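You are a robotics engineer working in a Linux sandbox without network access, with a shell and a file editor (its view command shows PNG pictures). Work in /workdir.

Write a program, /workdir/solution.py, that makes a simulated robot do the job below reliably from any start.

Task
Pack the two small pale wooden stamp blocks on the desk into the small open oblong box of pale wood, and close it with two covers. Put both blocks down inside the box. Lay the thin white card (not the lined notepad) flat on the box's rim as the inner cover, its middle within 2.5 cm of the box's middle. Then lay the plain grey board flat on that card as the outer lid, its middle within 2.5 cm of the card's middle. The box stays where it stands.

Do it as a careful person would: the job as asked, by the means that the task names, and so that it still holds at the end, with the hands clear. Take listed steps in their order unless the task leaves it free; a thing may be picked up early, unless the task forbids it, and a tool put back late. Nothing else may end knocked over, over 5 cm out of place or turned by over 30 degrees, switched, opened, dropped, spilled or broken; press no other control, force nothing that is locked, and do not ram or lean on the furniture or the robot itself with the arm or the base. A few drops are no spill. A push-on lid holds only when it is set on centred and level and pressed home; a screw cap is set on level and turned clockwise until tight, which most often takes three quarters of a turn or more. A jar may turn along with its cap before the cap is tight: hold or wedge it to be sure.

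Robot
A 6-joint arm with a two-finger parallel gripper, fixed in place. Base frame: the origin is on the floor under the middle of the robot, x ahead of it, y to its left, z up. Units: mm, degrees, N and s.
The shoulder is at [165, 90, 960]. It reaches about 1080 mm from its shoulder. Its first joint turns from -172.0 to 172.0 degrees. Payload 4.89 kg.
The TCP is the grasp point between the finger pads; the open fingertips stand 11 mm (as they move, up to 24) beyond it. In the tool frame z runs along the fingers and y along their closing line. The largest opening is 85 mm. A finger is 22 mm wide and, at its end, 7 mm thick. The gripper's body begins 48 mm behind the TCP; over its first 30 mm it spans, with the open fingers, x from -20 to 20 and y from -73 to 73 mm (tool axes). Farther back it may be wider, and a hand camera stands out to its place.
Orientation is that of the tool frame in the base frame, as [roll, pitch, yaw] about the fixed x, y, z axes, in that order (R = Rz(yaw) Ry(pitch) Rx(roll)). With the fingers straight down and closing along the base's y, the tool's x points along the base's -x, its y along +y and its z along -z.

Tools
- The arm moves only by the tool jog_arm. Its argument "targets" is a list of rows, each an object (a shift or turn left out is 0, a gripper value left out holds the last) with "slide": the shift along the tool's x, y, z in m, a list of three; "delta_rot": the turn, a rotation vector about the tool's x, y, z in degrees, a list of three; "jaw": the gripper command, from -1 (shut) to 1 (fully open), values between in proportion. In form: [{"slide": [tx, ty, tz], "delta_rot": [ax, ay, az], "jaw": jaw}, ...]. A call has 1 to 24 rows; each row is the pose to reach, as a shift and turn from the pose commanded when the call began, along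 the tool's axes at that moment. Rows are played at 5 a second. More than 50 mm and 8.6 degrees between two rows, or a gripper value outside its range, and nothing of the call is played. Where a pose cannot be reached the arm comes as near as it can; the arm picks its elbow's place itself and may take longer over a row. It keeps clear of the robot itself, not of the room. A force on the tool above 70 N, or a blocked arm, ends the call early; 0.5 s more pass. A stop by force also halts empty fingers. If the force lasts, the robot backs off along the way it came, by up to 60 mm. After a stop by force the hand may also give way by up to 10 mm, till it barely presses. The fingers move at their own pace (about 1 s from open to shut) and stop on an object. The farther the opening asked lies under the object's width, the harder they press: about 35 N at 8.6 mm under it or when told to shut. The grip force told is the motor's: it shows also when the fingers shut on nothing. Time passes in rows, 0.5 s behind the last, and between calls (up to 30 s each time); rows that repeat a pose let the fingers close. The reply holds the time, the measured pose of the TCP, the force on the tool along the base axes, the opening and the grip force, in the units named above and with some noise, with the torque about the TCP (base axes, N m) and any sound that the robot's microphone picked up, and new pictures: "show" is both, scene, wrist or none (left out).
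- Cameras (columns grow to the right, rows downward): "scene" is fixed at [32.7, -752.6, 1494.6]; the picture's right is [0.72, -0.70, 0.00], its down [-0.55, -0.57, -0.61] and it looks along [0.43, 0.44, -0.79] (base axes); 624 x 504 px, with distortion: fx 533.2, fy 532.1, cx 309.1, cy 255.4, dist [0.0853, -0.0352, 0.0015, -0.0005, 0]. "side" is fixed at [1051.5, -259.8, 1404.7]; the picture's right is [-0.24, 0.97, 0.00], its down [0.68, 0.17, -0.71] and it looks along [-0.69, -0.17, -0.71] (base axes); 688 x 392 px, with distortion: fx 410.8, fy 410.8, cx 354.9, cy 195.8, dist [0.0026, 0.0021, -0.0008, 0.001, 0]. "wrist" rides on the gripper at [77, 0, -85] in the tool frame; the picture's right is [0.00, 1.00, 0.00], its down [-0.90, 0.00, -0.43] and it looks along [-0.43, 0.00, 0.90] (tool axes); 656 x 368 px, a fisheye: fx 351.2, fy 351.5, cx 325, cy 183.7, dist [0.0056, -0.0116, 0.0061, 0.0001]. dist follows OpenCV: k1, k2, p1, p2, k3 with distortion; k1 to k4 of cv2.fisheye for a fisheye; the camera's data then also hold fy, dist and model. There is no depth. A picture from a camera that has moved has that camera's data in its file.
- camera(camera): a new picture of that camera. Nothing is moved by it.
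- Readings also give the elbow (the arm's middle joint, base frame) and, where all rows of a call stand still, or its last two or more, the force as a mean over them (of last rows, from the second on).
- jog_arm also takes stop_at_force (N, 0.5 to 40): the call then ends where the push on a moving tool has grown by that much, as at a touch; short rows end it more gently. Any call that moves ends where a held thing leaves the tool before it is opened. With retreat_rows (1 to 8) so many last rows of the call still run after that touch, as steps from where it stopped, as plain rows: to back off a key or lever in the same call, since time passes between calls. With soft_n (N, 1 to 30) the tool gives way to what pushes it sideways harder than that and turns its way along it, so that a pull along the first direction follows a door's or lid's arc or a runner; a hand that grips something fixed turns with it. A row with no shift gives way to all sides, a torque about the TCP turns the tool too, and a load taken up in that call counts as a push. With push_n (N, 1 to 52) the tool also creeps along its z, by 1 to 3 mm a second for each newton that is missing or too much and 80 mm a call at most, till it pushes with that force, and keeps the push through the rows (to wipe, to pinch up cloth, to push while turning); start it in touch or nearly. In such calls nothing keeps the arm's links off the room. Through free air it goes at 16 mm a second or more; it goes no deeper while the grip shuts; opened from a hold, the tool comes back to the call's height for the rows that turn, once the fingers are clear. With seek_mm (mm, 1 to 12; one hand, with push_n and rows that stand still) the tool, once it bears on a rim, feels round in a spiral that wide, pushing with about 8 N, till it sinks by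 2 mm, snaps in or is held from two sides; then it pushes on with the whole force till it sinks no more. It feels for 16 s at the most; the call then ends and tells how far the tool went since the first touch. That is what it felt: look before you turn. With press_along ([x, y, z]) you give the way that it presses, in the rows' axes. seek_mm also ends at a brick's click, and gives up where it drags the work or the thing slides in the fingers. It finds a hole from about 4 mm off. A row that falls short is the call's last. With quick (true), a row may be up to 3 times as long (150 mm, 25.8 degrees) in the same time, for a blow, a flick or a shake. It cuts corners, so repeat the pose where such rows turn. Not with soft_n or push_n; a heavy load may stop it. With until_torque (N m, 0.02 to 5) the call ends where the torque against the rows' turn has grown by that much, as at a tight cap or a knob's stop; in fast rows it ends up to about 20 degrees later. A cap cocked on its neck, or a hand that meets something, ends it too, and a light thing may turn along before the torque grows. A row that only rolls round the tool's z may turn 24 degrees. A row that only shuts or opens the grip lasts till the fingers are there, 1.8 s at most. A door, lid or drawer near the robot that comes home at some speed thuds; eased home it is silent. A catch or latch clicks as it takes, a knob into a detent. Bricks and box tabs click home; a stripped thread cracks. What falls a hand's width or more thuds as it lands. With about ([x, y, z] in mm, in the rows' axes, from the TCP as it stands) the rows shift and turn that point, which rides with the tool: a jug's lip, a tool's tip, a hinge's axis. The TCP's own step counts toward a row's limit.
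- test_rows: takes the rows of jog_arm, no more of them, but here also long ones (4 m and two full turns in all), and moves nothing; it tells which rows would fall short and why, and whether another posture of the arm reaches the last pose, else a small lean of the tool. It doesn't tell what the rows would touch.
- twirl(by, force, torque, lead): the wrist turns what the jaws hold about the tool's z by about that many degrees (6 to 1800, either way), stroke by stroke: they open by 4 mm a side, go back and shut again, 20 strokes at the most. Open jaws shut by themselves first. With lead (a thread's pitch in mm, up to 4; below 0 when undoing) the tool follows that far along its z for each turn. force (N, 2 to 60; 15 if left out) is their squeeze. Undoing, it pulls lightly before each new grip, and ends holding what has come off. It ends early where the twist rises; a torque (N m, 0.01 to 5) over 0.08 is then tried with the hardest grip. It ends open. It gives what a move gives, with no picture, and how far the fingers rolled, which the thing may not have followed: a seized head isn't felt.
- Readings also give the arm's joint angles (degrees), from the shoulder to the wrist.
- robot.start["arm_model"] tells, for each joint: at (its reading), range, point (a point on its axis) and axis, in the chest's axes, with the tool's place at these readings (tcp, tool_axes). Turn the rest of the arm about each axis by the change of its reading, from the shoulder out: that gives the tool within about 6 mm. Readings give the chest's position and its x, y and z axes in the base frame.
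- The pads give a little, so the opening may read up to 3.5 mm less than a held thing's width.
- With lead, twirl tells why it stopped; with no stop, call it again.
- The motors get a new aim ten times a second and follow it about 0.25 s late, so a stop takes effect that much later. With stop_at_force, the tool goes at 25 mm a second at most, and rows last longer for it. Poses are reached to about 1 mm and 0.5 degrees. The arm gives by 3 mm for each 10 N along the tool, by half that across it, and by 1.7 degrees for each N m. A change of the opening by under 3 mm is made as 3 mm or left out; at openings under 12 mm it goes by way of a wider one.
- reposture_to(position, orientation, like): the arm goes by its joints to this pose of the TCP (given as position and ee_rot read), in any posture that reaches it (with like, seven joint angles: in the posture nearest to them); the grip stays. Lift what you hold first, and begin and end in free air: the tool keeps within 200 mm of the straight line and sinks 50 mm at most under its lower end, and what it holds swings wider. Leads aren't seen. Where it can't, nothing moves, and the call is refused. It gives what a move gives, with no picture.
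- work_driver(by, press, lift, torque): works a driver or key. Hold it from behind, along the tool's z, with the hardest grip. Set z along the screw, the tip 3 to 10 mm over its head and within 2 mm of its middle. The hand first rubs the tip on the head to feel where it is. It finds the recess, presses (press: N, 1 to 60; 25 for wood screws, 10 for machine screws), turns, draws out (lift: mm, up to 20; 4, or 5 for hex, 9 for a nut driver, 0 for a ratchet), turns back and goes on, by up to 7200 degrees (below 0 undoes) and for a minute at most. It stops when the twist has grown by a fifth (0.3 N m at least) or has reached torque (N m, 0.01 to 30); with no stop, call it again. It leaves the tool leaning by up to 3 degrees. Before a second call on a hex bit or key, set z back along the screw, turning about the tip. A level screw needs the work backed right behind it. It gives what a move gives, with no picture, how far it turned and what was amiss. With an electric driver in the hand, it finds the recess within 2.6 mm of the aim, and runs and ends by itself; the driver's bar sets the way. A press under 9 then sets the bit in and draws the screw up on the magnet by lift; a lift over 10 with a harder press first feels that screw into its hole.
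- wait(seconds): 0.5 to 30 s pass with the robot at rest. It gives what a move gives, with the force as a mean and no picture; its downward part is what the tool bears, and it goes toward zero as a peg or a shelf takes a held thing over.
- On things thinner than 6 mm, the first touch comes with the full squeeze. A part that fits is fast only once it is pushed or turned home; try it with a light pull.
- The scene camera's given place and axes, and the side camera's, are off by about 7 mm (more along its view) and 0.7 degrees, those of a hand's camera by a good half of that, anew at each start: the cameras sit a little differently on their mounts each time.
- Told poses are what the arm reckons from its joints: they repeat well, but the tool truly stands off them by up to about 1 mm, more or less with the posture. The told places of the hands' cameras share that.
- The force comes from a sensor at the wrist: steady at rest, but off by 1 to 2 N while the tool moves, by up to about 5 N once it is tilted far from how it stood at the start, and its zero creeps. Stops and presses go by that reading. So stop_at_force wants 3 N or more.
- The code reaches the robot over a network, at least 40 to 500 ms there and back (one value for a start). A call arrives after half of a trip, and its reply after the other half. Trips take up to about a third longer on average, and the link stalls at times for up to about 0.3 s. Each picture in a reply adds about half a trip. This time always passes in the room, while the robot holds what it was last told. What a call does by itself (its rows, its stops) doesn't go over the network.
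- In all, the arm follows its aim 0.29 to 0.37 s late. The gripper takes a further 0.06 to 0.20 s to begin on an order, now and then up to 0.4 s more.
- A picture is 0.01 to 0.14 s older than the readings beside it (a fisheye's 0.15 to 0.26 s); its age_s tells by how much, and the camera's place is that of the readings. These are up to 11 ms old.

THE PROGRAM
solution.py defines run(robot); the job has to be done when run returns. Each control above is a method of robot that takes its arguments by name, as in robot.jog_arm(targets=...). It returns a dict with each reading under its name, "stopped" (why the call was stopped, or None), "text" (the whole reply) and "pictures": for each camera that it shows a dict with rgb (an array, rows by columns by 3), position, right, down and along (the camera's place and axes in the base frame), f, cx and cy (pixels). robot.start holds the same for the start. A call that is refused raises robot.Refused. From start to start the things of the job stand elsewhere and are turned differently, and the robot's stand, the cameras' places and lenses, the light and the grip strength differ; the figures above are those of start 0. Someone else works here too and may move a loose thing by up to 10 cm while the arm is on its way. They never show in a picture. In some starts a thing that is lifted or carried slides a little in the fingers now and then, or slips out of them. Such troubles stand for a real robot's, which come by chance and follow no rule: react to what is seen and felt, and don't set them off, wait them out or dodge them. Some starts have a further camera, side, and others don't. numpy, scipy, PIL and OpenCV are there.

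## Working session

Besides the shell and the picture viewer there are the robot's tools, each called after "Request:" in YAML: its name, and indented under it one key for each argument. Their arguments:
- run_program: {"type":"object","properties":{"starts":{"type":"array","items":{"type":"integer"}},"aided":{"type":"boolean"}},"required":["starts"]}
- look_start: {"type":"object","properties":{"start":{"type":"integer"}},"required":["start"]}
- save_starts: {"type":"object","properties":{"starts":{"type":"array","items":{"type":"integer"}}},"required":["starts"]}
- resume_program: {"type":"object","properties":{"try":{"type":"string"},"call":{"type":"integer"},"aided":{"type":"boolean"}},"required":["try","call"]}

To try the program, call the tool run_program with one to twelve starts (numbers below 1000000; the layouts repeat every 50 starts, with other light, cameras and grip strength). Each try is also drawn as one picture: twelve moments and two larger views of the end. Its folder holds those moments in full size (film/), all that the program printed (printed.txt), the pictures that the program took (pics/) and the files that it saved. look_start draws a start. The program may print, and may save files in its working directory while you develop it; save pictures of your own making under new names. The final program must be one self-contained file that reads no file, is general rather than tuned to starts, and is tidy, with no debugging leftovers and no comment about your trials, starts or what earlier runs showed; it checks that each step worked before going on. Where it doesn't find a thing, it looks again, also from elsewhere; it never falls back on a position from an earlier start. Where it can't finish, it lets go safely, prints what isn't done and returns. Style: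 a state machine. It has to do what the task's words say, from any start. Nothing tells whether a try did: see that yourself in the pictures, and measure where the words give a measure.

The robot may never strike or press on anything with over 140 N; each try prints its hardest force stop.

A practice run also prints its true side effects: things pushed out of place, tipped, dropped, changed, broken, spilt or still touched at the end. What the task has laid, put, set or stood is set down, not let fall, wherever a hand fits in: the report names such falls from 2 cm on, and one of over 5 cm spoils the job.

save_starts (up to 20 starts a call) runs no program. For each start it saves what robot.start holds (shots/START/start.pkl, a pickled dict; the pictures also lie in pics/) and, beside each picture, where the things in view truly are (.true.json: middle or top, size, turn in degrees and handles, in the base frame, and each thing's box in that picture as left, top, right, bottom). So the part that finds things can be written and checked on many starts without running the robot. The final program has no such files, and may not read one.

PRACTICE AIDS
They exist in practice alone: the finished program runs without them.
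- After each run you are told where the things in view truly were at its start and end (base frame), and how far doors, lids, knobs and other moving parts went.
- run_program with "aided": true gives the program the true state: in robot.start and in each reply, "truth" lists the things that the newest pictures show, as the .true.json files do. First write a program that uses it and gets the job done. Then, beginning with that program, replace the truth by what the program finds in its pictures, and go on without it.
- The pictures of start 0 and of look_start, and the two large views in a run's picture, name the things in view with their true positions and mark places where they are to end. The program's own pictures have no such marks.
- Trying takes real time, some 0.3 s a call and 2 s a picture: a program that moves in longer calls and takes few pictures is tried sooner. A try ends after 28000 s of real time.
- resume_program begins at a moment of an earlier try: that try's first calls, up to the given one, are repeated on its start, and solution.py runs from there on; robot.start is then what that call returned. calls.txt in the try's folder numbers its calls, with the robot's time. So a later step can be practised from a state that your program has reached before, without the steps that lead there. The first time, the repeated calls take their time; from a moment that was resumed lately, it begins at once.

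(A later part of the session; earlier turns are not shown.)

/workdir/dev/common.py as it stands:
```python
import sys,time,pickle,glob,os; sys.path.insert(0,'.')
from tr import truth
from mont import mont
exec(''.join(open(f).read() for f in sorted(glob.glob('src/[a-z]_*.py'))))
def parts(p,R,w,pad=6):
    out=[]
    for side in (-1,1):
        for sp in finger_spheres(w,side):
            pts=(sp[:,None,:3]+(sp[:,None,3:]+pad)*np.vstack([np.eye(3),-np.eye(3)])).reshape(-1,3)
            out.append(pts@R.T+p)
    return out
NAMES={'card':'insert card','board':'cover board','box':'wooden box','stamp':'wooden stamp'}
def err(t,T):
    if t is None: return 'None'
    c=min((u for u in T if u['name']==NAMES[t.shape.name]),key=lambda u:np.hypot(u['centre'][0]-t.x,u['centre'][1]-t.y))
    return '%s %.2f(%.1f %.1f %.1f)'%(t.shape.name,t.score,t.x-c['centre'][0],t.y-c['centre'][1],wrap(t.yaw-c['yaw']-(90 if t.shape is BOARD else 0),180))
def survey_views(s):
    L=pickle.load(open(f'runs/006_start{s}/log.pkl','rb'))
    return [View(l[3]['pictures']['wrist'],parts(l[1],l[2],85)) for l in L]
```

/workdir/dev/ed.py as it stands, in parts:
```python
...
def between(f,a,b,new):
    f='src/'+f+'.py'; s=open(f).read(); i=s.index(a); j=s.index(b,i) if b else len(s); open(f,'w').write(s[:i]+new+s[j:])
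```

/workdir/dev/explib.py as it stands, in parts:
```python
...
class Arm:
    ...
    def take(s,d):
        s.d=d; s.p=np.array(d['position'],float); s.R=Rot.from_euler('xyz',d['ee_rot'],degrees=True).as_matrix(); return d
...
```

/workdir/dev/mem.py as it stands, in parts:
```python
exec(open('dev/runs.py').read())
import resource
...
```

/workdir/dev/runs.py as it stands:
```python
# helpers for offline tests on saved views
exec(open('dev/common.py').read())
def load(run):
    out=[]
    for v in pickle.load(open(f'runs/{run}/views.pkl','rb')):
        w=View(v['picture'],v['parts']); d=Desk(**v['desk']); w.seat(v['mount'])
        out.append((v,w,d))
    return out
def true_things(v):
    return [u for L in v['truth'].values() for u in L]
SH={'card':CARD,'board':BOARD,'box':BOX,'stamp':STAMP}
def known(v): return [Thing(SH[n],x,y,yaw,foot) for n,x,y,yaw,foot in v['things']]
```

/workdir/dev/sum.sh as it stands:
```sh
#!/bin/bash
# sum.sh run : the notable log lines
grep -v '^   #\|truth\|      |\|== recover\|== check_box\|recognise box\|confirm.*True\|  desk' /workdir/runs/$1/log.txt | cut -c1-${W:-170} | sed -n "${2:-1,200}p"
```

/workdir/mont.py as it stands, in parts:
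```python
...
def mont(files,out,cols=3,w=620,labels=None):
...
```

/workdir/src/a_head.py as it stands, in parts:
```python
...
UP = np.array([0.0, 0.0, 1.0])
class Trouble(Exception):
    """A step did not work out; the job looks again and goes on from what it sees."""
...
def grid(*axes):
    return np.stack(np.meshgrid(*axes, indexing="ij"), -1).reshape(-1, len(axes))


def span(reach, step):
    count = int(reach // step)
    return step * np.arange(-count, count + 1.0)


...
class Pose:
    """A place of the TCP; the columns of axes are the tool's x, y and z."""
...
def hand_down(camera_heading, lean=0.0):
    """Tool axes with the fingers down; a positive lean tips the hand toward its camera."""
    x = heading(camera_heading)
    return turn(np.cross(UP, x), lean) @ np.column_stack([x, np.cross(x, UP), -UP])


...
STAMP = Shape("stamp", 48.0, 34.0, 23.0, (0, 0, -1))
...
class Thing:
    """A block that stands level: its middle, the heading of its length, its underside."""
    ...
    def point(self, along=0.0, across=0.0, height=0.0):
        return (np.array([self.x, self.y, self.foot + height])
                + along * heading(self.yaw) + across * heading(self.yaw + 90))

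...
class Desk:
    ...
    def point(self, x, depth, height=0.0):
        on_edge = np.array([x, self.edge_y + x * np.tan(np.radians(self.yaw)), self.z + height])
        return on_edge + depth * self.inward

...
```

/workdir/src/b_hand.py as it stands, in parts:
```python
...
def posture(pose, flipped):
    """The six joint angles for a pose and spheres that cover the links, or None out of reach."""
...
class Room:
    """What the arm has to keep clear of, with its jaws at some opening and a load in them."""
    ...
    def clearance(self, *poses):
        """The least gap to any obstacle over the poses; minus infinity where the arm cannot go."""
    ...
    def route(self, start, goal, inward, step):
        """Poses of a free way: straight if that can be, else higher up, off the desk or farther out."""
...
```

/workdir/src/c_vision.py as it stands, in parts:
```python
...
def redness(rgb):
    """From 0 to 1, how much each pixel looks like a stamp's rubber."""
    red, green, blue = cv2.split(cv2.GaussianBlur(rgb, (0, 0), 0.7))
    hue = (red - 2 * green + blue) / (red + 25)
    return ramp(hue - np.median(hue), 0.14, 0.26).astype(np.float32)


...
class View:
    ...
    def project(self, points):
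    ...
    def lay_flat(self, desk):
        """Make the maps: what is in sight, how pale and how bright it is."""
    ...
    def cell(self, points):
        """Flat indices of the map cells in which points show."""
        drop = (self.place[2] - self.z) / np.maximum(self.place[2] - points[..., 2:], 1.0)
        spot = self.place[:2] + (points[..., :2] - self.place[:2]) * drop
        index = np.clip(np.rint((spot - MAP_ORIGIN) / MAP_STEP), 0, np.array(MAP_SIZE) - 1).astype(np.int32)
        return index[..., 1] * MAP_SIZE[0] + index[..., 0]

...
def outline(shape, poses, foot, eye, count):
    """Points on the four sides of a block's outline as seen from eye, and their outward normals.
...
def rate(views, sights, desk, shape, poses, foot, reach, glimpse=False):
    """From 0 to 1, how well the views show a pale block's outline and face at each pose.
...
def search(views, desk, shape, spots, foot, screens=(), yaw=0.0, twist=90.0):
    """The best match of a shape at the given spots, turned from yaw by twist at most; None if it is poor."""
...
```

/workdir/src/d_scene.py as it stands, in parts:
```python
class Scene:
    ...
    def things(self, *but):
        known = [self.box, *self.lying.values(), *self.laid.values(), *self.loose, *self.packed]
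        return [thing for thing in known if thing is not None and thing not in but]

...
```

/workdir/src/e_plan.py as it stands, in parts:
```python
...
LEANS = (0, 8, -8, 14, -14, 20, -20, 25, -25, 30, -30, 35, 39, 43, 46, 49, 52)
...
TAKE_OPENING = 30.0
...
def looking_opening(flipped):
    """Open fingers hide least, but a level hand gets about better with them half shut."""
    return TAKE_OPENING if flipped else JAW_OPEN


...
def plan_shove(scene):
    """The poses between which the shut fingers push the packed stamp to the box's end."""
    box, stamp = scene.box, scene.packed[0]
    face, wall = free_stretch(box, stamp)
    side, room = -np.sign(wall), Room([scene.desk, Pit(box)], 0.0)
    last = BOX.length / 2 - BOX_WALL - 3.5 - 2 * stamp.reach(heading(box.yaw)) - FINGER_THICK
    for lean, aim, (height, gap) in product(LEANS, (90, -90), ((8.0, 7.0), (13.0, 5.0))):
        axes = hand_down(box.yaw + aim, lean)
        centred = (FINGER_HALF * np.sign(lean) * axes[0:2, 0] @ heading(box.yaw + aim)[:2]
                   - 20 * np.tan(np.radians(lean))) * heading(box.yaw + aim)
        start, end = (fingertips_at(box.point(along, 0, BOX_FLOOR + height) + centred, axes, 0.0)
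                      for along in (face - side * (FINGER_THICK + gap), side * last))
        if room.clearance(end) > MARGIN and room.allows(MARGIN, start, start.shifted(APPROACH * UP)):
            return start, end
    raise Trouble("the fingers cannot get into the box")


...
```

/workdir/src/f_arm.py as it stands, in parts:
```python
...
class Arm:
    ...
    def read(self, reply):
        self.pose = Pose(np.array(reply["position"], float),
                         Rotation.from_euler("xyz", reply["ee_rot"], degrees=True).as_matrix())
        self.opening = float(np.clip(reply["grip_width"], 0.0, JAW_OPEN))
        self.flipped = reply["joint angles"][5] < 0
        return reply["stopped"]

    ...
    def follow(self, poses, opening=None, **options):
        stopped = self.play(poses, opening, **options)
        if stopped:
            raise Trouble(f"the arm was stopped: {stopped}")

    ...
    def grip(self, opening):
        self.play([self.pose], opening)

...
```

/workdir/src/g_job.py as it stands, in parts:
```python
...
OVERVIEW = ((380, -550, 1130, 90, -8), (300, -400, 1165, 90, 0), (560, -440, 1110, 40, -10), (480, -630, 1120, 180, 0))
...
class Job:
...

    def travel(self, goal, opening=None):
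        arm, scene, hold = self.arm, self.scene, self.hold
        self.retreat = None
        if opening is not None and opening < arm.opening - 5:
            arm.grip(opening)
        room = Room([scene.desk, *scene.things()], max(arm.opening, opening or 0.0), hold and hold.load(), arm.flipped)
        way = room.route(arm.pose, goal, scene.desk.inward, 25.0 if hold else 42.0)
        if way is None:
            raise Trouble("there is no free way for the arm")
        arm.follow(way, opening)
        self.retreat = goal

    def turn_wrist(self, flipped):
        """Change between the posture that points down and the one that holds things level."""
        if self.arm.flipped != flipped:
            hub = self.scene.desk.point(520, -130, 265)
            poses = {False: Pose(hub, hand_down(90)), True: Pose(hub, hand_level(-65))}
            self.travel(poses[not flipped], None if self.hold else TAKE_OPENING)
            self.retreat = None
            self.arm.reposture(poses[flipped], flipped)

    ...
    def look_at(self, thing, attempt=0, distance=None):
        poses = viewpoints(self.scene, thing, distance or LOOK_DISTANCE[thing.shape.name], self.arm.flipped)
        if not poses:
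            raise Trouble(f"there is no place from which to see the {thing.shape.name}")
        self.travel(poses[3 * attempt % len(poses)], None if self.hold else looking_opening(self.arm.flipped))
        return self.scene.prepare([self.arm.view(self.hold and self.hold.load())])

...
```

View /workdir/v/a.png

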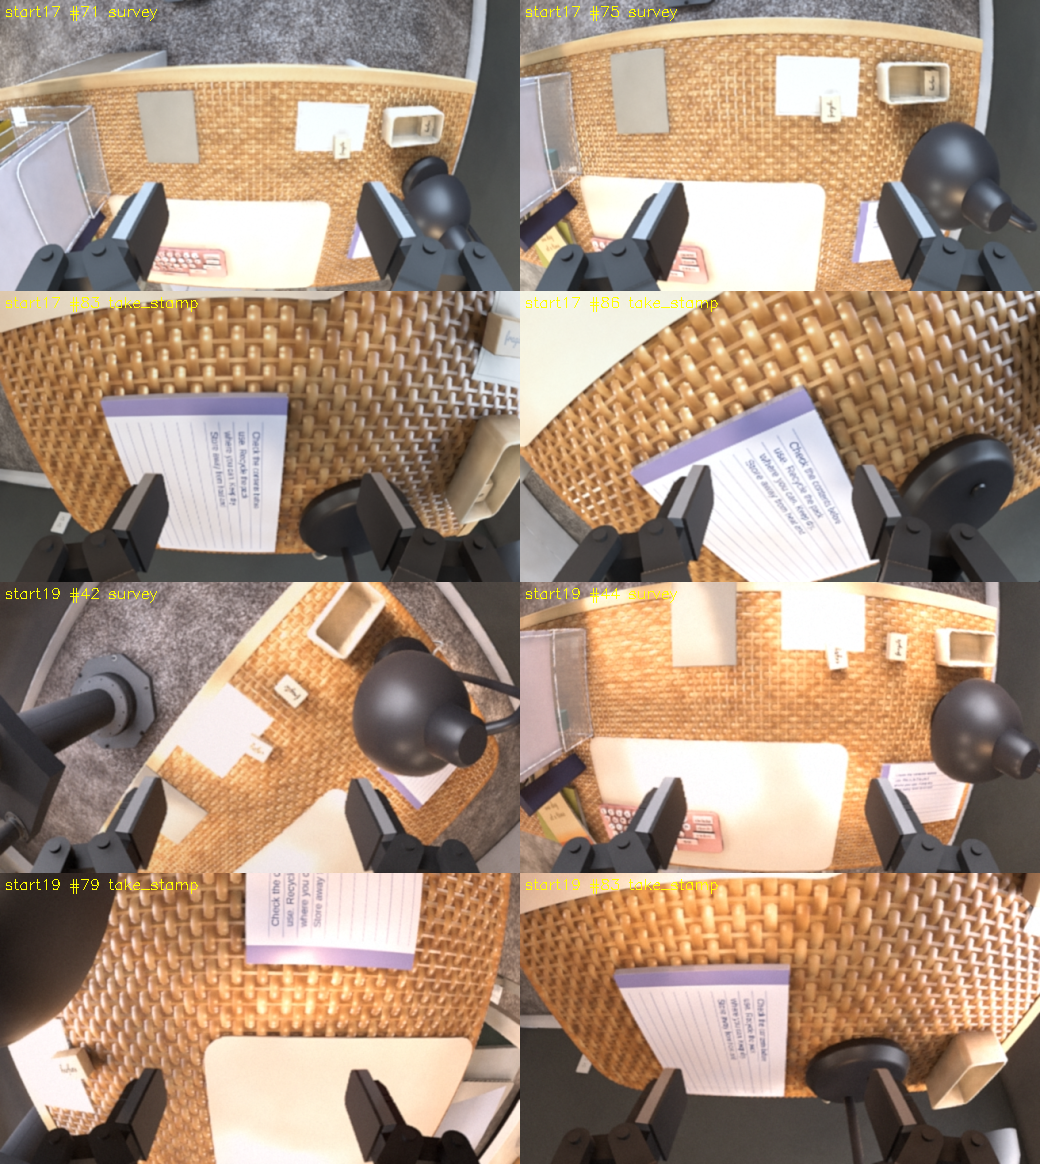

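```bash
cd /workdir && W=200 dev/sum.sh 015_start24 '4,84'; echo; echo '### 27'; W=200 dev/sum.sh 015_start27 '14,42'
```

```text
  packed
== take_stamp call 23 t 62.8
  recognise stamp stamp@(380,-483,735,y-82) s0.99 e(2.8 1.6 -1.0)
   plan_stamp Pinch(quarter=2, lean=14, shift=0.0, skew=0, play=16, tumble=False)
** MOVED wooden stamp ([432.0, -510.0, 747.0], -90.0, 0) from ([377.0, -485.0, 746.0], -81.0, 0) take_stamp # 27
** MOVED wooden stamp ([445.0, -515.0, 746.0], -90.0, 0) from ([432.0, -510.0, 747.0], -90.0, 0) take_stamp # 28
  confirm stamp False
== take_stamp call 28 t 71.3
** MOVED wooden stamp ([465.0, -524.0, 746.0], -90.0, 0) from ([445.0, -515.0, 746.0], -90.0, 0) take_stamp # 29
  recognise stamp stamp@(467,-522,735,y90) s0.96 e(2.0 2.2 0.3)
   plan_stamp Pinch(quarter=0, lean=14, shift=0.0, skew=0, play=16, tumble=False)
== put_stamp call 37 t 87.4
** SLID wooden stamp put_stamp # 38 [ 32.4 -93.6  61.1] ([544.0, -464.0, 747.0], -178.0, 180)
!! Trouble('the arm was stopped: stopped in row 9: the held thing left the tool; the commanded pose is now the measured one')
== survey call 39 t 91.0
  things box@(714,-461,735,y5) s0.94 e(1.9 1.2 -0.0) board@(243,-476,735,y-90) s0.95 e(2.3 2.5 -0.2) card@(524,-422,735,y-0) s0.79 e(2.1 1.5 -0.2) stamp@(408,-566,735,y-15) s0.90 e(2.5 2.4 0.1) (23.0,
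  packed
== take_stamp call 52 t 131.4
  recognise stamp stamp@(407,-566,735,y-15) s0.99 e(2.3 1.7 -0.2)
   plan_stamp Pinch(quarter=2, lean=14, shift=0.0, skew=0, play=16, tumble=False)
** SLID wooden stamp take_stamp # 61 [ 9.6  1.8 61.7] ([398.0, -561.0, 747.0], 146.0, 1)
!! Trouble('the arm was stopped: stopped in row 8: the held thing left the tool; the commanded pose is now the measured one')
== survey call 63 t 153.0
  things box@(714,-461,735,y5) s0.94 e(1.8 1.2 0.1) board@(243,-475,735,y-90) s0.93 e(2.4 2.5 -0.1) card@(524,-422,735,y-0) s0.78 e(2.2 1.2 -0.2) stamp@(400,-559,735,y-33) s0.99 e(1.5 2.0 1.2) (23.0,)
  packed
== take_stamp call 76 t 189.3
  recognise stamp stamp@(400,-560,735,y-34) s0.99 e(1.5 1.4 -0.3)
   plan_stamp Pinch(quarter=2, lean=14, shift=0.0, skew=0, play=16, tumble=False)
== put_stamp call 85 t 208.3
** INJECT 5 18 [ 454. -530.  880.]
** SLID wooden stamp put_stamp # 87 [42.   1.5 95.8] ([465.0, -506.0, 752.0], 129.0, 90)
!! Trouble('injected slip')
== survey call 89 t 214.8
  things box@(714,-461,735,y5) s0.93 e(1.7 1.3 -0.0) board@(243,-475,735,y90) s0.95 e(2.3 2.6 -0.2) card@(524,-422,735,y-0) s0.77 e(2.1 1.4 -0.4) (34.0,)stamp@(468,-504,735,y132) s0.93 e(2.7 2.3 3.3) 
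  packed
== take_stamp call 102 t 257.5
  recognise stamp (34.0,)stamp@(466,-503,735,y128) s1.03 e(1.2 2.5 -0.7)
   plan_stamp Pinch(quarter=3, lean=36, shift=0.0, skew=0.0, play=16.0, tumble=True)
== put_stamp call 111 t 277.4
== take_stamp call 116 t 293.2
  recognise stamp stamp@(462,-549,735,y95) s1.00 e(1.6 2.1 0.2)
   plan_stamp Pinch(quarter=0, lean=14, shift=0.0, skew=0, play=16, tumble=False)
== put_stamp call 125 t 312.9
  packed stamp@(711,-462,740,y95) s1.00 e(1.8 0.9 -0.1)
== make_room call 133 t 331.6
  packed stamp@(679,-465,740,y95) s0.76 e(4.3 1.5 0.8)
== take_stamp call 141 t 352.5
  recognise stamp (23.0,)stamp@(545,-463,735,y2) s0.84 e(1.0 1.0 0.4)
   plan_stamp Pinch(quarter=1, lean=0, shift=0.0, skew=0, play=16, tumble=False)
  confirm stamp False
== take_stamp call 146 t 360.8
  recognise stamp (23.0,)stamp@(546,-464,735,y1) s0.83 e(1.5 0.5 -0.5)
   plan_stamp Pinch(quarter=1, lean=0, shift=0.0, skew=0, play=16, tumble=False)
  confirm stamp False
** SLID wooden stamp take_stamp # 155 [-0.6 -0.8 64.3] ([545.0, -465.0, 747.0], 176.0, 180)
!! Trouble('the arm was stopped: stopped in row 8: the held thing left the tool; the commanded pose is now the measured one')
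== survey call 157 t 381.6
  things box@(714,-461,735,y5) s0.94 e(1.8 1.3 0.1) board@(243,-475,735,y-90) s0.94 e(2.1 2.5 -0.2) card@(524,-421,735,y-0) s0.78 e(2.2 1.6 -0.3) (23.0,)stamp@(548,-464,735,y0) s0.68 e(2.8 1.1 4.0) st
  packed stamp@(679,-464,740,y95) s0.77 e(4.4 1.6 0.8)
== take_stamp call 170 t 420.4
  recognise stamp (23.0,)stamp@(547,-463,735,y-5) s0.83 e(2.2 1.5 -0.6)
   plan_stamp Pinch(quarter=1, lean=-54, shift=0.0, skew=0.0, play=16.0, tumble=True)
  confirm stamp False
** SLID wooden stamp take_stamp # 179 [-11.    0.6   5. ] ([543.0, -518.0, 774.0], 176.0, 177)
== put_stamp call 179 t 440.1
** SLID wooden stamp put_stamp # 180 [ 1.5 -0.7  5.2] ([499.0, -515.0, 806.0], -31.0, 99)
** SLID wooden stamp put_stamp # 184 [ 3.7 -0.8 -0.1] ([479.0, -541.0, 752.0], 5.0, 90)
== take_stamp call 185 t 459.9
  recognise stamp (34.0,)stamp@(480,-539,735,y184) s1.04 e(1.2 1.7 -0.6)
   plan_stamp Pinch(quarter=3, lean=36, shift=0.0, skew=0.0, play=16.0, tumble=True)
== put_stamp call 194 t 480.3
== take_stamp call 199 t 497.1
  recognise stamp stamp@(483,-548,735,y94) s0.99 e(2.0 2.6 -0.8)
   plan_stamp Pinch(quarter=0, lean=8, shift=0.0, skew=0, play=16, tumble=False)
== put_stamp call 208 t 517.1
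  packed stamp@(739,-460,740,y95) s1.00 e(3.4 1.5 -0.1) stamp@(680,-465,740,y95) s0.78 e(4.6 1.4 0.9)
== slide_cover call 216 t 536.0
  recognise card card@(523,-421,735,y-0) s0.86 e(1.2 2.4 -0.2)
   plan_slide (array([ 523., -421.,  755.]), array([-73.,  33.,   0.]), 60.0, array([ 0.,  0., -1.]), 90)
== slide_cover call 225 t 555.3
  recognise card card@(468,-392,735,y-0) s0.89 e(1.1 0.9 -0.3)

### 27
== take_stamp call 56 t 141.7
  recognise stamp stamp@(635,-541,735,y11) s0.99 e(-0.7 1.6 -0.3)
   plan_stamp Pinch(quarter=2, lean=30, shift=0.0, skew=0, play=16, tumble=False)
== put_stamp call 65 t 160.5
** INJECT 13 21 [ 735. -457.  840.]
** SLID wooden stamp put_stamp # 67 [ 52.  -37.6  60.5] ([698.0, -452.0, 746.0], -86.0, 0)
!! Trouble('injected slip')
== survey call 69 t 168.6
  things box@(765,-528,735,y5) s0.92 e(-0.5 1.1 -0.0) card@(388,-529,735,y-0) s0.89 e(-0.5 1.2 -0.2) board@(186,-497,735,y-90) s0.88 e(-0.2 1.7 -0.1) stamp@(698,-450,735,y95) s0.97 e(-0.5 2.1 1.5) sta
  packed stamp@(727,-530,740,y95) s1.00 e(0.2 0.7 0.7)
== take_stamp call 82 t 204.9
  recognise stamp stamp@(697,-450,735,y94) s0.96 e(-0.8 2.1 -0.3)
   plan_stamp Pinch(quarter=0, lean=0, shift=0.0, skew=0, play=16, tumble=False)
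** SLID wooden stamp take_stamp # 91 [-16.1 -49.5  60.5] ([649.0, -469.0, 751.0], 177.0, 10)
!! Trouble('the arm was stopped: stopped in row 8: the held thing left the tool; the commanded pose is now the measured one')
** SLID wooden stamp recover # 92 [1.9 1.1 5. ] ([650.0, -467.0, 746.0], -175.0, 0)
== survey call 93 t 225.1
  things box@(766,-528,735,y5) s0.90 e(0.1 1.3 -0.0) board@(186,-497,735,y90) s0.91 e(-0.3 2.1 -0.2) card@(389,-528,735,y-0) s0.91 e(-0.4 1.7 -0.3) stamp@(651,-465,735,y3) s0.94 e(1.0 2.0 -2.0) stamp@
  packed stamp@(727,-530,740,y95) s1.00 e(0.3 0.9 0.9)
== take_stamp call 106 t 263.1
  recognise stamp stamp@(650,-465,735,y5) s1.00 e(-0.4 1.7 -0.3)
   plan_stamp Pinch(quarter=2, lean=0, shift=0.0, skew=0, play=16, tumble=False)
== put_stamp call 115 t 281.9
  packed stamp@(727,-531,740,y95) s1.00 e(0.4 0.6 0.5) stamp@(784,-525,740,y95) s1.00 e(-0.9 0.6 -0.5)
== slide_cover call 123 t 301.8
  recognise card card@(389,-529,735,y-0) s0.97 e(0.0 1.0 -0.2)
   plan_slide (array([ 389., -529.,  755.]), array([ 0., 92.,  0.]), 60.0, array([ 0.,  0., -1.]), 90)
== slide_cover call 132 t 321.3
  recognise card card@(389,-441,735,y-0) s0.89 e(0.0 0.7 -0.0)
```

```bash
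cd /workdir && grep -n -A34 '== put_stamp call 3' runs/015_start27/log.txt | cut -c1-190 | head -60; echo; W=200 dev/sum.sh 015_start25 '18,36'
```

```text
50:== put_stamp call 32 t 81.0
51-   #33 jog n21  t86 p[769.1, -526.2, 836.4] F[0.3, 0.6, 0.1] w33.8 q[-45, 65, 33, 98, 90, 39] 
52-   #34 camera
53-  confirm box True
54-   #35 jog n24 {'stop_at_force': 3.0} t92 p[771.1, -526.5, 779.3] F[-0.4, 0.4, 0.0] w33.8 q[-45, 68, 36, 104, 89, 39] 
55-   #36 jog n5 {'stop_at_force': 3.0} t94 p[770.0, -527.3, 771.5] F[-0.4, 0.1, 1.0] w33.8 q[-45, 68, 36, 105, 89, 39] stopped in row 5: the force on the tool changed by as much a
56-   #37 jog n2  t95 p[770.0, -527.3, 771.5] F[-0.1, -0.4, 0.5] w38.8 q[-45, 68, 36, 105, 89, 39] 
57-   #38 jog n12  t98 p[769.7, -527.3, 836.8] F[-0.5, -0.1, -0.5] w38.8 q[-45, 65, 33, 98, 89, 39] 
58-== check_box call 38 t 98.2
59-   #39 jog n10  t102 p[760.8, -542.6, 934.0] F[-0.1, 0.1, -0.5] w85.1 q[-46, 65, 18, 83, 90, 88] 
60-   #40 camera
61-  recognise box box@(776,-526,735,y5) s0.96 e(-0.0 2.0 -0.2)
62-  packed stamp@(769,-527,740,y95) s1.00 e(-1.5 0.4 -0.2)
63-== make_room call 40 t 101.8
64-   #41 jog n2  t105 p[760.8, -542.5, 934.0] F[-0.1, -0.2, -0.7] w0.0 q[-46, 65, 18, 83, 90, 88] 
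65-   #42 jog n10  t108 p[804.4, -523.6, 842.5] F[-0.4, -0.3, -0.2] w0.0 q[-43, 74, 14, 88, 90, 41] 
66-   #43 jog n18 {'stop_at_force': 4.0} t112 p[804.2, -523.7, 776.6] F[-0.2, -0.2, -0.1] w0.0 q[-43, 75, 22, 97, 90, 41] 
67-   #44 jog n16 {'stop_at_force': 4.0} t115 p[775.8, -526.3, 778.1] F[-0.3, 0.1, -0.2] w0.0 q[-45, 68, 34, 104, 90, 40] stopped in row 14: the force on the tool changed by as much 
68-      truth wooden stamp ([744.0, -530.0, 751.0], 94.0, 0)
69-      truth wooden box ([766.0, -529.0, 760.0], 5.0, 0)
70-   #45 jog n4  t117 p[804.0, -522.9, 776.9] F[-0.7, 0.0, 0.0] w0.0 q[-43, 74, 22, 97, 90, 41] 
71-   #46 jog n5  t118 p[804.3, -524.8, 842.2] F[0.1, -0.1, -0.3] w0.0 q[-43, 75, 12, 87, 89, 41] 
72-== check_box call 46 t 118.4
73-   #47 jog n11  t121 p[759.6, -541.4, 934.1] F[-0.2, 0.1, -0.2] w84.7 q[-46, 64, 20, 85, 90, 88] 
74-   #48 camera
75-  recognise box box@(766,-527,735,y5) s0.97 e(0.1 2.3 -0.2)
76-  packed stamp@(744,-529,740,y95) s1.00 e(-0.3 1.4 0.8)
77-== make_room call 48 t 121.4
78-   #49 jog n2  t124 p[759.7, -541.3, 934.1] F[-0.3, -0.6, 0.5] w0.0 q[-46, 64, 20, 85, 90, 88] 
79-   #50 jog n10  t127 p[782.1, -524.7, 838.4] F[0.1, -0.2, 0.0] w0.0 q[-43, 63, 39, 108, 95, 42] 
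80-   #51 jog n18 {'stop_at_force': 4.0} t132 p[781.1, -525.7, 774.2] F[-0.1, 0.3, 0.2] w0.0 q[-43, 66, 42, 114, 95, 41] 
81-   #52 jog n11 {'stop_at_force': 4.0} t134 p[757.0, -527.0, 773.8] F[0.6, -0.1, -0.1] w0.0 q[-44, 63, 49, 118, 95, 40] 
82-      truth wooden stamp ([727.0, -531.0, 751.0], 94.0, 0)
83-   #53 jog n4  t136 p[781.8, -524.5, 774.0] F[0.3, -0.5, -0.1] w0.0 q[-43, 66, 42, 115, 95, 42] 
84-   #54 jog n5  t138 p[781.9, -524.3, 838.6] F[-0.1, -0.3, -0.4] w0.0 q[-43, 63, 39, 108, 95, 41] 

== put_stamp call 58 t 158.6
== take_stamp call 63 t 176.8
  recognise stamp stamp@(281,-482,735,y-85) s0.97 e(1.8 0.3 -0.0)
   plan_stamp Pinch(quarter=2, lean=20, shift=0.0, skew=0, play=16, tumble=False)
== put_stamp call 72 t 196.3
  packed stamp@(653,-520,740,y90) s1.00 e(0.1 1.2 -5.0)
== make_room call 80 t 216.8
  packed stamp@(626,-522,740,y90) s1.00 e(1.8 1.3 -4.0)
== make_room call 88 t 238.2
  packed stamp@(625,-522,740,y95) s1.00 e(0.5 0.8 1.0)
== take_stamp call 96 t 257.0
  recognise stamp stamp@(521,-573,735,y67) s1.00 e(1.3 0.7 0.2)
   plan_stamp Pinch(quarter=0, lean=30, shift=0.0, skew=0, play=16, tumble=False)
== put_stamp call 105 t 277.2
** SLID wooden stamp put_stamp # 110 [2.  0.  3.5] ([680.0, -520.0, 751.0], 94.0, 0)
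  packed stamp@(624,-523,740,y95) s1.00 e(0.4 -0.4 1.0) stamp@(680,-519,740,y95) s1.00 e(-0.3 1.4 1.0)
== slide_cover call 113 t 296.5
  recognise card card@(419,-550,735,y-0) s0.99 e(0.9 -0.2 -0.0)
   plan_slide (array([ 419., -550.,  755.]), array([  0., 112.,   0.]), 60.0, array([ 0.,  0., -1.]), 90)
```

```bash
cd /workdir && python3 - <<'E'
import glob,re
for f in sorted(glob.glob('runs/0[01][0-9]_start*/log.txt')):
    L=open(f).read().split('\n')
    for i,l in enumerate(L):
        if l.startswith('== make_room'):
            j=i+1
            while j<len(L) and not L[j].startswith('=='): j+=1
            blk=L[i:j]; fe=[b for b in blk if 'stop_at_force' in b]
            if len(fe)<2: continue
            ps=[eval(re.search(r'p(\[.*?\])',b).group(1)) for b in fe]
            q=eval(re.search(r'q(\[.*?\])',fe[-1]).group(1))
            print(f[5:-8],'z',ps[-2][2],'len %.0f'%abs(ps[-1][0]-ps[-2][0]),'STOP' if 'stopped' in fe[-1] else '',[b.strip()[6:] for b in blk if 'box (' in b])
E
```

```text
008_start1 z 769.2 len 41  []
008_start3 z 770.2 len 41  []
008_start5 z 769.4 len 39  []
009_start13 z 773.4 len 40  []
009_start15 z 774.5 len 40  []
009_start18 z 772.6 len 40  []
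009_start2 z 773.5 len 40  []
009_start21 z 772.9 len 40  []
009_start22 z 774.7 len 41  []
009_start26 z 772.6 len 39  []
009_start39 z 773.8 len 42  []
009_start6 z 773.8 len 40  []
009_start9 z 773.3 len 42  []
014_start11 z 774.1 len 39  []
014_start12 z 772.6 len 39  []
014_start14 z 773.2 len 40  []
014_start15 z 774.4 len 40  []
014_start22 z 774.0 len 42  []
014_start3 z 773.6 len 40  []
014_start5 z 772.3 len 40  []
014_start6 z 773.3 len 41  []
014_start7 z 775.2 len 41  []
014_start8 z 774.0 len 38  []
015_start17 z 774.2 len 39  []
015_start19 z 772.8 len 41  []
015_start20 z 775.0 len 43  []
015_start23 z 773.9 len 41  []
015_start24 z 774.6 len 45  []
015_start25 z 773.9 len 39  []
015_start25 z 774.6 len 12  []
015_start27 z 776.6 len 28 STOP ['wooden box ([766.0, -529.0, 760.0], 5.0, 0)']
015_start27 z 774.2 len 24  []
```

```bash
cd /workdir && cat > dev/g1.py <<'E'
# score at the true place of the stamp on a cover, per view; crops
exec(open('dev/runs.py').read())
cases=[('015_start17',(71,73,75,77,79,83),(470,-571,95,735)),('015_start19',(40,42,44,46,48,53,79),(484,-502,100,735)),('015_start24',(42,44,46,48,50,143,146),(544,-464,2,736))]
crops=[];lab=[]
for run,calls,(x,y,yaw,foot) in cases:
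    V=[t for t in load(run) if t[0]['call'] in calls or (run.endswith('24') and t[0]['call'] in range(41,52))]
    for v,w,d in V:
        w.lay_flat(d); t=Thing(STAMP,x+1,y+1.5,yaw,foot)
        poses=[t.x,t.y,t.yaw]+grid(span(3,1),span(3,1),span(4,2))
        sc=rate([w],[w.seen],d,STAMP,poses,foot,3.0).max()
        p=w.project(t.point(height=15)[None])[0].astype(int); r=int(max(25,min(80,351*55/np.linalg.norm(w.place-t.point()))))
        im=np.pad(np.asarray(v['picture']['rgb']),((200,200),(200,200),(0,0)))[p[1]+200-r:p[1]+200+r,p[0]+200-r:p[0]+200+r,::-1]
        if im.shape[:2]==(2*r,2*r): crops.append(np.ascontiguousarray(im)); lab.append('%s #%d %.2f'%(run[-2:],v['call'],sc))
mont(crops,'v/a.png',7,150,lab)
E
python3 dev/g1.py
```

```text
(no output)
```

View /workdir/v/a.png

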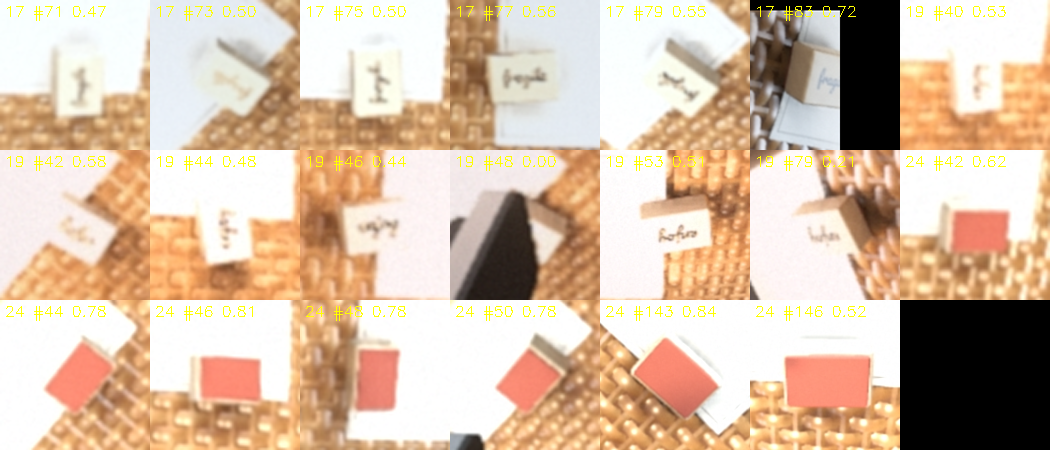

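```bash
cd /workdir && cat > dev/g2.py <<'E'
exec(open('dev/runs.py').read())
cases=[('015_start17',(75,77,79),(470,-571,95,735)),('015_start19',(42,44,46),(484,-502,100,735))]
np.set_printoptions(precision=2,suppress=True,linewidth=200)
for run,calls,(x,y,yaw,foot) in cases:
    for v,w,d in [t for t in load(run) if t[0]['call'] in calls]:
        w.lay_flat(d); t=Thing(STAMP,x+1,y+1.5,yaw,foot)
        poses=[t.x,t.y,t.yaw]+grid(span(3,1),span(3,1),span(4,2))
        sc=rate([w],[w.seen],d,STAMP,poses,foot,3.0); p=poses[[sc.argmax()]]
        pts,n=outline(STAMP,p,foot,w.place,7); mid=np.array([*p[0,:2],foot+23])
        i,o=w.cell(pts-n*3+(mid-pts)*.3*UP),w.cell(pts+n*3)
        print(run,v['call'],'%.2f'%sc.max(),'cane %.2f'%w.cane,'low',pts[0,:,0,2]<foot+5)
        for k,a in dict(pin=w.pale.take(i),pout=w.pale.take(o),plain=w.plain.take(o),bin=w.bright.take(i),bout=w.bright.take(o),ground=w.not_cane.take(o)).items(): print('   ',k,a[0].mean(1),end='')
        print()
E
python3 dev/g2.py
```

```text
015_start17 75 0.50 cane 0.56 low [ True  True False False]
    pin [0.98 0.9  0.84 0.93]    pout [1.02 0.91 0.56 0.95]    plain [1.02 0.9  0.55 0.94]    bin [5.57 5.45 5.46 5.57]    bout [5.55 5.41 4.96 5.53]    ground [1.   0.86 0.   0.95]
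015_start17 77 0.56 cane 0.51 low [False  True  True False]
    pin [0.96 0.9  0.83 0.91]    pout [1.02 0.94 0.52 0.95]    plain [1.02 0.94 0.52 0.95]    bin [5.47 5.34 5.37 5.46]    bout [5.47 5.38 4.66 5.39]    ground [1.   0.99 0.02 1.  ]
015_start17 79 0.55 cane 0.56 low [ True False False  True]
    pin [0.95 0.95 0.86 0.85]    pout [1.02 0.91 0.52 0.95]    plain [1.02 0.91 0.52 0.95]    bin [5.45 5.57 5.49 5.12]    bout [5.53 5.47 4.92 5.38]    ground [1.   0.89 0.   1.  ]
015_start19 42 0.58 cane 0.48 low [ True False False  True]
    pin [0.95 0.88 0.68 0.76]    pout [0.96 0.56 0.45 0.62]    plain [0.96 0.56 0.44 0.61]    bin [5.51 5.48 5.13 5.31]    bout [5.52 5.2  4.86 5.1 ]    ground [1.   0.2  0.   0.29]
015_start19 44 0.48 cane 0.48 low [ True  True False False]
    pin [1.   0.84 0.79 0.96]    pout [1.   0.54 0.46 0.71]    plain [1.   0.53 0.45 0.71]    bin [5.58 5.51 5.36 5.57]    bout [5.58 5.22 4.82 5.4 ]    ground [1.   0.14 0.   0.46]
015_start19 46 0.44 cane 0.46 low [False  True  True False]
    pin [0.96 0.74 0.66 0.9 ]    pout [0.96 0.56 0.44 0.77]    plain [0.96 0.56 0.43 0.77]    bin [5.53 5.37 5.17 5.51]    bout [5.54 5.14 4.63 5.34]    ground [1.   0.29 0.01 0.68]
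```

```bash
cd /workdir && grep -h 'SLID' runs/0*/log.txt | grep -v 'wooden stamp' | head; tail -n 32 runs/015_start17/log.txt | head -12 | cut -c1-170; cat > dev/g3.py <<'E'
exec(open('dev/runs.py').read())
for run in ('015_start17','015_start19'):
    V=load(run); v,w,d=V[-1]; P=Pose(v['place'],v['axes']); P0=Pose(V[-2][0]['place'],V[-2][0]['axes'])
    print(run,v['call'],v['opening'],P.place,posture(P,False)[0].round(),'shade',d.shade,d.foot)
    for op in (v['opening'],85):
        room=Room([d,*known(v)],op)
        goal=Pose(np.array(OVERVIEW[1][:3],float),hand_down(*OVERVIEW[1][3:]))
        print(op,room.clearance(P),[r is not None for r in (room.route(P,goal,d.inward,42),room.route(P,P0,d.inward,42),room.route(P0,goal,d.inward,42))])
E
python3 dev/g3.py
```

```text
** SLID insert card lay_cover # 83 [-0.  -4.   0.3] ([611.0, -521.0, 785.0], 5.0, 0)
** SLID insert card lay_cover # 86 [-0.  -3.9  0.2] ([729.0, -522.0, 785.0], 5.0, 0)
** SLID insert card lay_cover # 105 [-0.  -8.3  0.4] ([520.0, -637.0, 785.0], 5.0, 0)
** SLID cover board lay_cover # 147 [ 0.1 -6.7 -0.5] ([521.0, -632.0, 788.0], 5.0, 0)
** SLID insert card lay_cover # 85 [ 0.1 -8.2  0.3] ([558.0, -600.0, 785.0], 5.0, 0)
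** SLID cover board lay_cover # 128 [ 0.1 -6.1 -0.4] ([558.0, -595.0, 788.0], 5.0, 0)
** SLID insert card lay_cover # 83 [-0.  -3.5  0.3] ([728.0, -566.0, 785.0], 5.0, 0)
** SLID insert card lay_cover # 102 [-0.  -3.1  0.2] ([696.0, -520.0, 785.0], 5.0, 0)
** SLID insert card lay_cover # 125 [ 0.5 -8.3 -0.7] ([559.0, -566.0, 785.0], 5.0, 0)
** SLID cover board lay_cover # 160 [ 0.1 -6.  -0.5] ([559.0, -562.0, 788.0], 5.0, 0)
   #96 camera
  confirm stamp False
== take_stamp call 96 t 228.2
!! Trouble('there is no free way for the arm')
== recover call 96 t 228.2
== survey call 96 t 228.2
!! Trouble('there is no free way for the arm')
== recover call 96 t 228.2
== survey call 96 t 228.2
!! Trouble('there is no free way for the arm')
== recover call 96 t 228.2
== survey call 96 t 228.2
015_start17 96 38.8 [ 530.1 -752.9  819.7] [-72.  55.  75. 165.  71. -25.] shade [ 639.09280211 -645.32471101] [ 712.59280211 -668.82471101]
38.8 8.480075389867395 [True, True, True]
85 4.488660081687687 [False, False, True]
015_start19 162 50.0 [ 619.3 -734.5  831.1] [-64.  68.  32. 105.  77. -64.] shade [ 687.50983087 -594.42802012] [ 761.00983087 -618.42802012]
50.0 14.071248709031828 [True, True, True]
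85 4.808578993878305 [False, False, True]
```

```bash
cd /workdir && python3 - <<'E'
import sys; sys.path.insert(0,'dev'); from ed import *
between('g_job','    def travel(self','    def turn_wrist','''    def travel(self, goal, opening=None):
        """Go to a pose by a free way, and end with that opening; where the way is narrow, empty jaws shut for it."""
        arm, scene, hold = self.arm, self.scene, self.hold
        self.retreat = None
        for width in [arm.opening] if hold else [opening, min(opening, TAKE_OPENING)]:
            room = Room([scene.desk, *scene.things()], width, hold and hold.load(), arm.flipped)
            way = room.route(arm.pose, goal, scene.desk.inward, 25.0 if hold else 42.0)
            if way:
                break
        else:
            raise Trouble("there is no free way for the arm")
        if width < arm.opening - 5:
            arm.grip(width)
        arm.follow(way, None if hold else width)
        self.retreat = goal
        if not hold and width != opening:
            arm.grip(opening)

''')
sub('g_job','None if self.hold else TAKE_OPENING)','TAKE_OPENING)')
sub('g_job','None if self.hold else looking_opening(self.arm.flipped))','looking_opening(self.arm.flipped))')
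sub('e_plan','for lean, aim, (height, gap) in product(LEANS, (90, -90), ((8.0, 7.0), (13.0, 5.0))):','for height, lean, aim, gap in product((8.0, 12.0), LEANS, (90, -90), (7.0, 4.5)):')
sub('c_vision','''    hue = (red - 2 * green + blue) / (red + 25)
''','''    hue = (red - 2 * green + np.minimum(blue, green)) / (red + 25)
''')
E
cat dev/f2.py | head -40; cat dev/f3.py | head -30
```

```text
exec(open('dev/runs.py').read())
NM={STAMP:'up',STAMP_ON_SIDE:'side',STAMP_ON_END:'end',STAMP_ON_BACK:'back'}
def rep(views,d,c,reach=110):
    sp=np.array(c[:2])+grid(span(reach,5),span(reach,5)); o=[]
    for sh in (STAMP,STAMP_ON_SIDE,STAMP_ON_END):
        m=search(views,d,sh,sp,d.z)
        if m: o.append('%s %.2f r%.2f/%.2f'%(NM[sh],m.score,rubber_shown(views,replace(m,shape=STAMP_ON_BACK) if sh is STAMP else m),0 if sh is STAMP else rubber_shown(views,moved(m,[0,0,180]))))
    b=search_stamp(views,d,sp,())
    if b: b2=sharpen(views,d,b)
    return ' | '.join(o), '=>', b and '%s %.2f e(%.1f %.1f) yaw %.0f'%(NM[b.shape],b.score,b2.x-c[0],b2.y-c[1],b2.yaw)
if __name__=='__main__':
    L=load('011_start6'); mount=pickle.load(open('runs/009_start6/views.pkl','rb'))[-1]['mount']; ov=[]
    for v,w,d in L:
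        w.seat(mount); w.lay_flat(d); u=min(v['truth']['wooden stamp'],key=lambda u:u['centre'][0])
        if v['place'][2]>1000:
            ov.append(w)
            if len(ov)==4: print('OV',v['state'],*rep(ov,d,u['centre'])); ov=[]
        else: print(v['call'],v['state'],*rep([w],d,u['centre']))
exec(open('dev/f2.py').read().split('if __name__')[0])
for run in sys.argv[1:]:
    L=load(run); out=[]; prev=None
    for v,w,d in L:
        if v['state']=='take_stamp' and v['opening']>80 and d.shade is not None:
            w.lay_flat(d); K=known(v); loose=[t for t in K if t.shape is STAMP and t.foot<d.z+1]
            if not loose: continue
            t=loose[0]; scr=[o for o in K if o is not t and (o.shape is BOX or o in loose)]
            b=search_stamp([w],d,around(t,110),scr)
            if b is None: out.append('None'); continue
            b=sharpen([w],d,b,scr); u=min(v['truth']['wooden stamp'],key=lambda u:np.hypot(u['centre'][0]-b.x,u['centre'][1]-b.y))
            out.append('%s %.2f(%.1f %.1f)'%(NM[b.shape],b.score,b.x-u['centre'][0],b.y-u['centre'][1]))
    print(run,*out[:6],flush=True)
```

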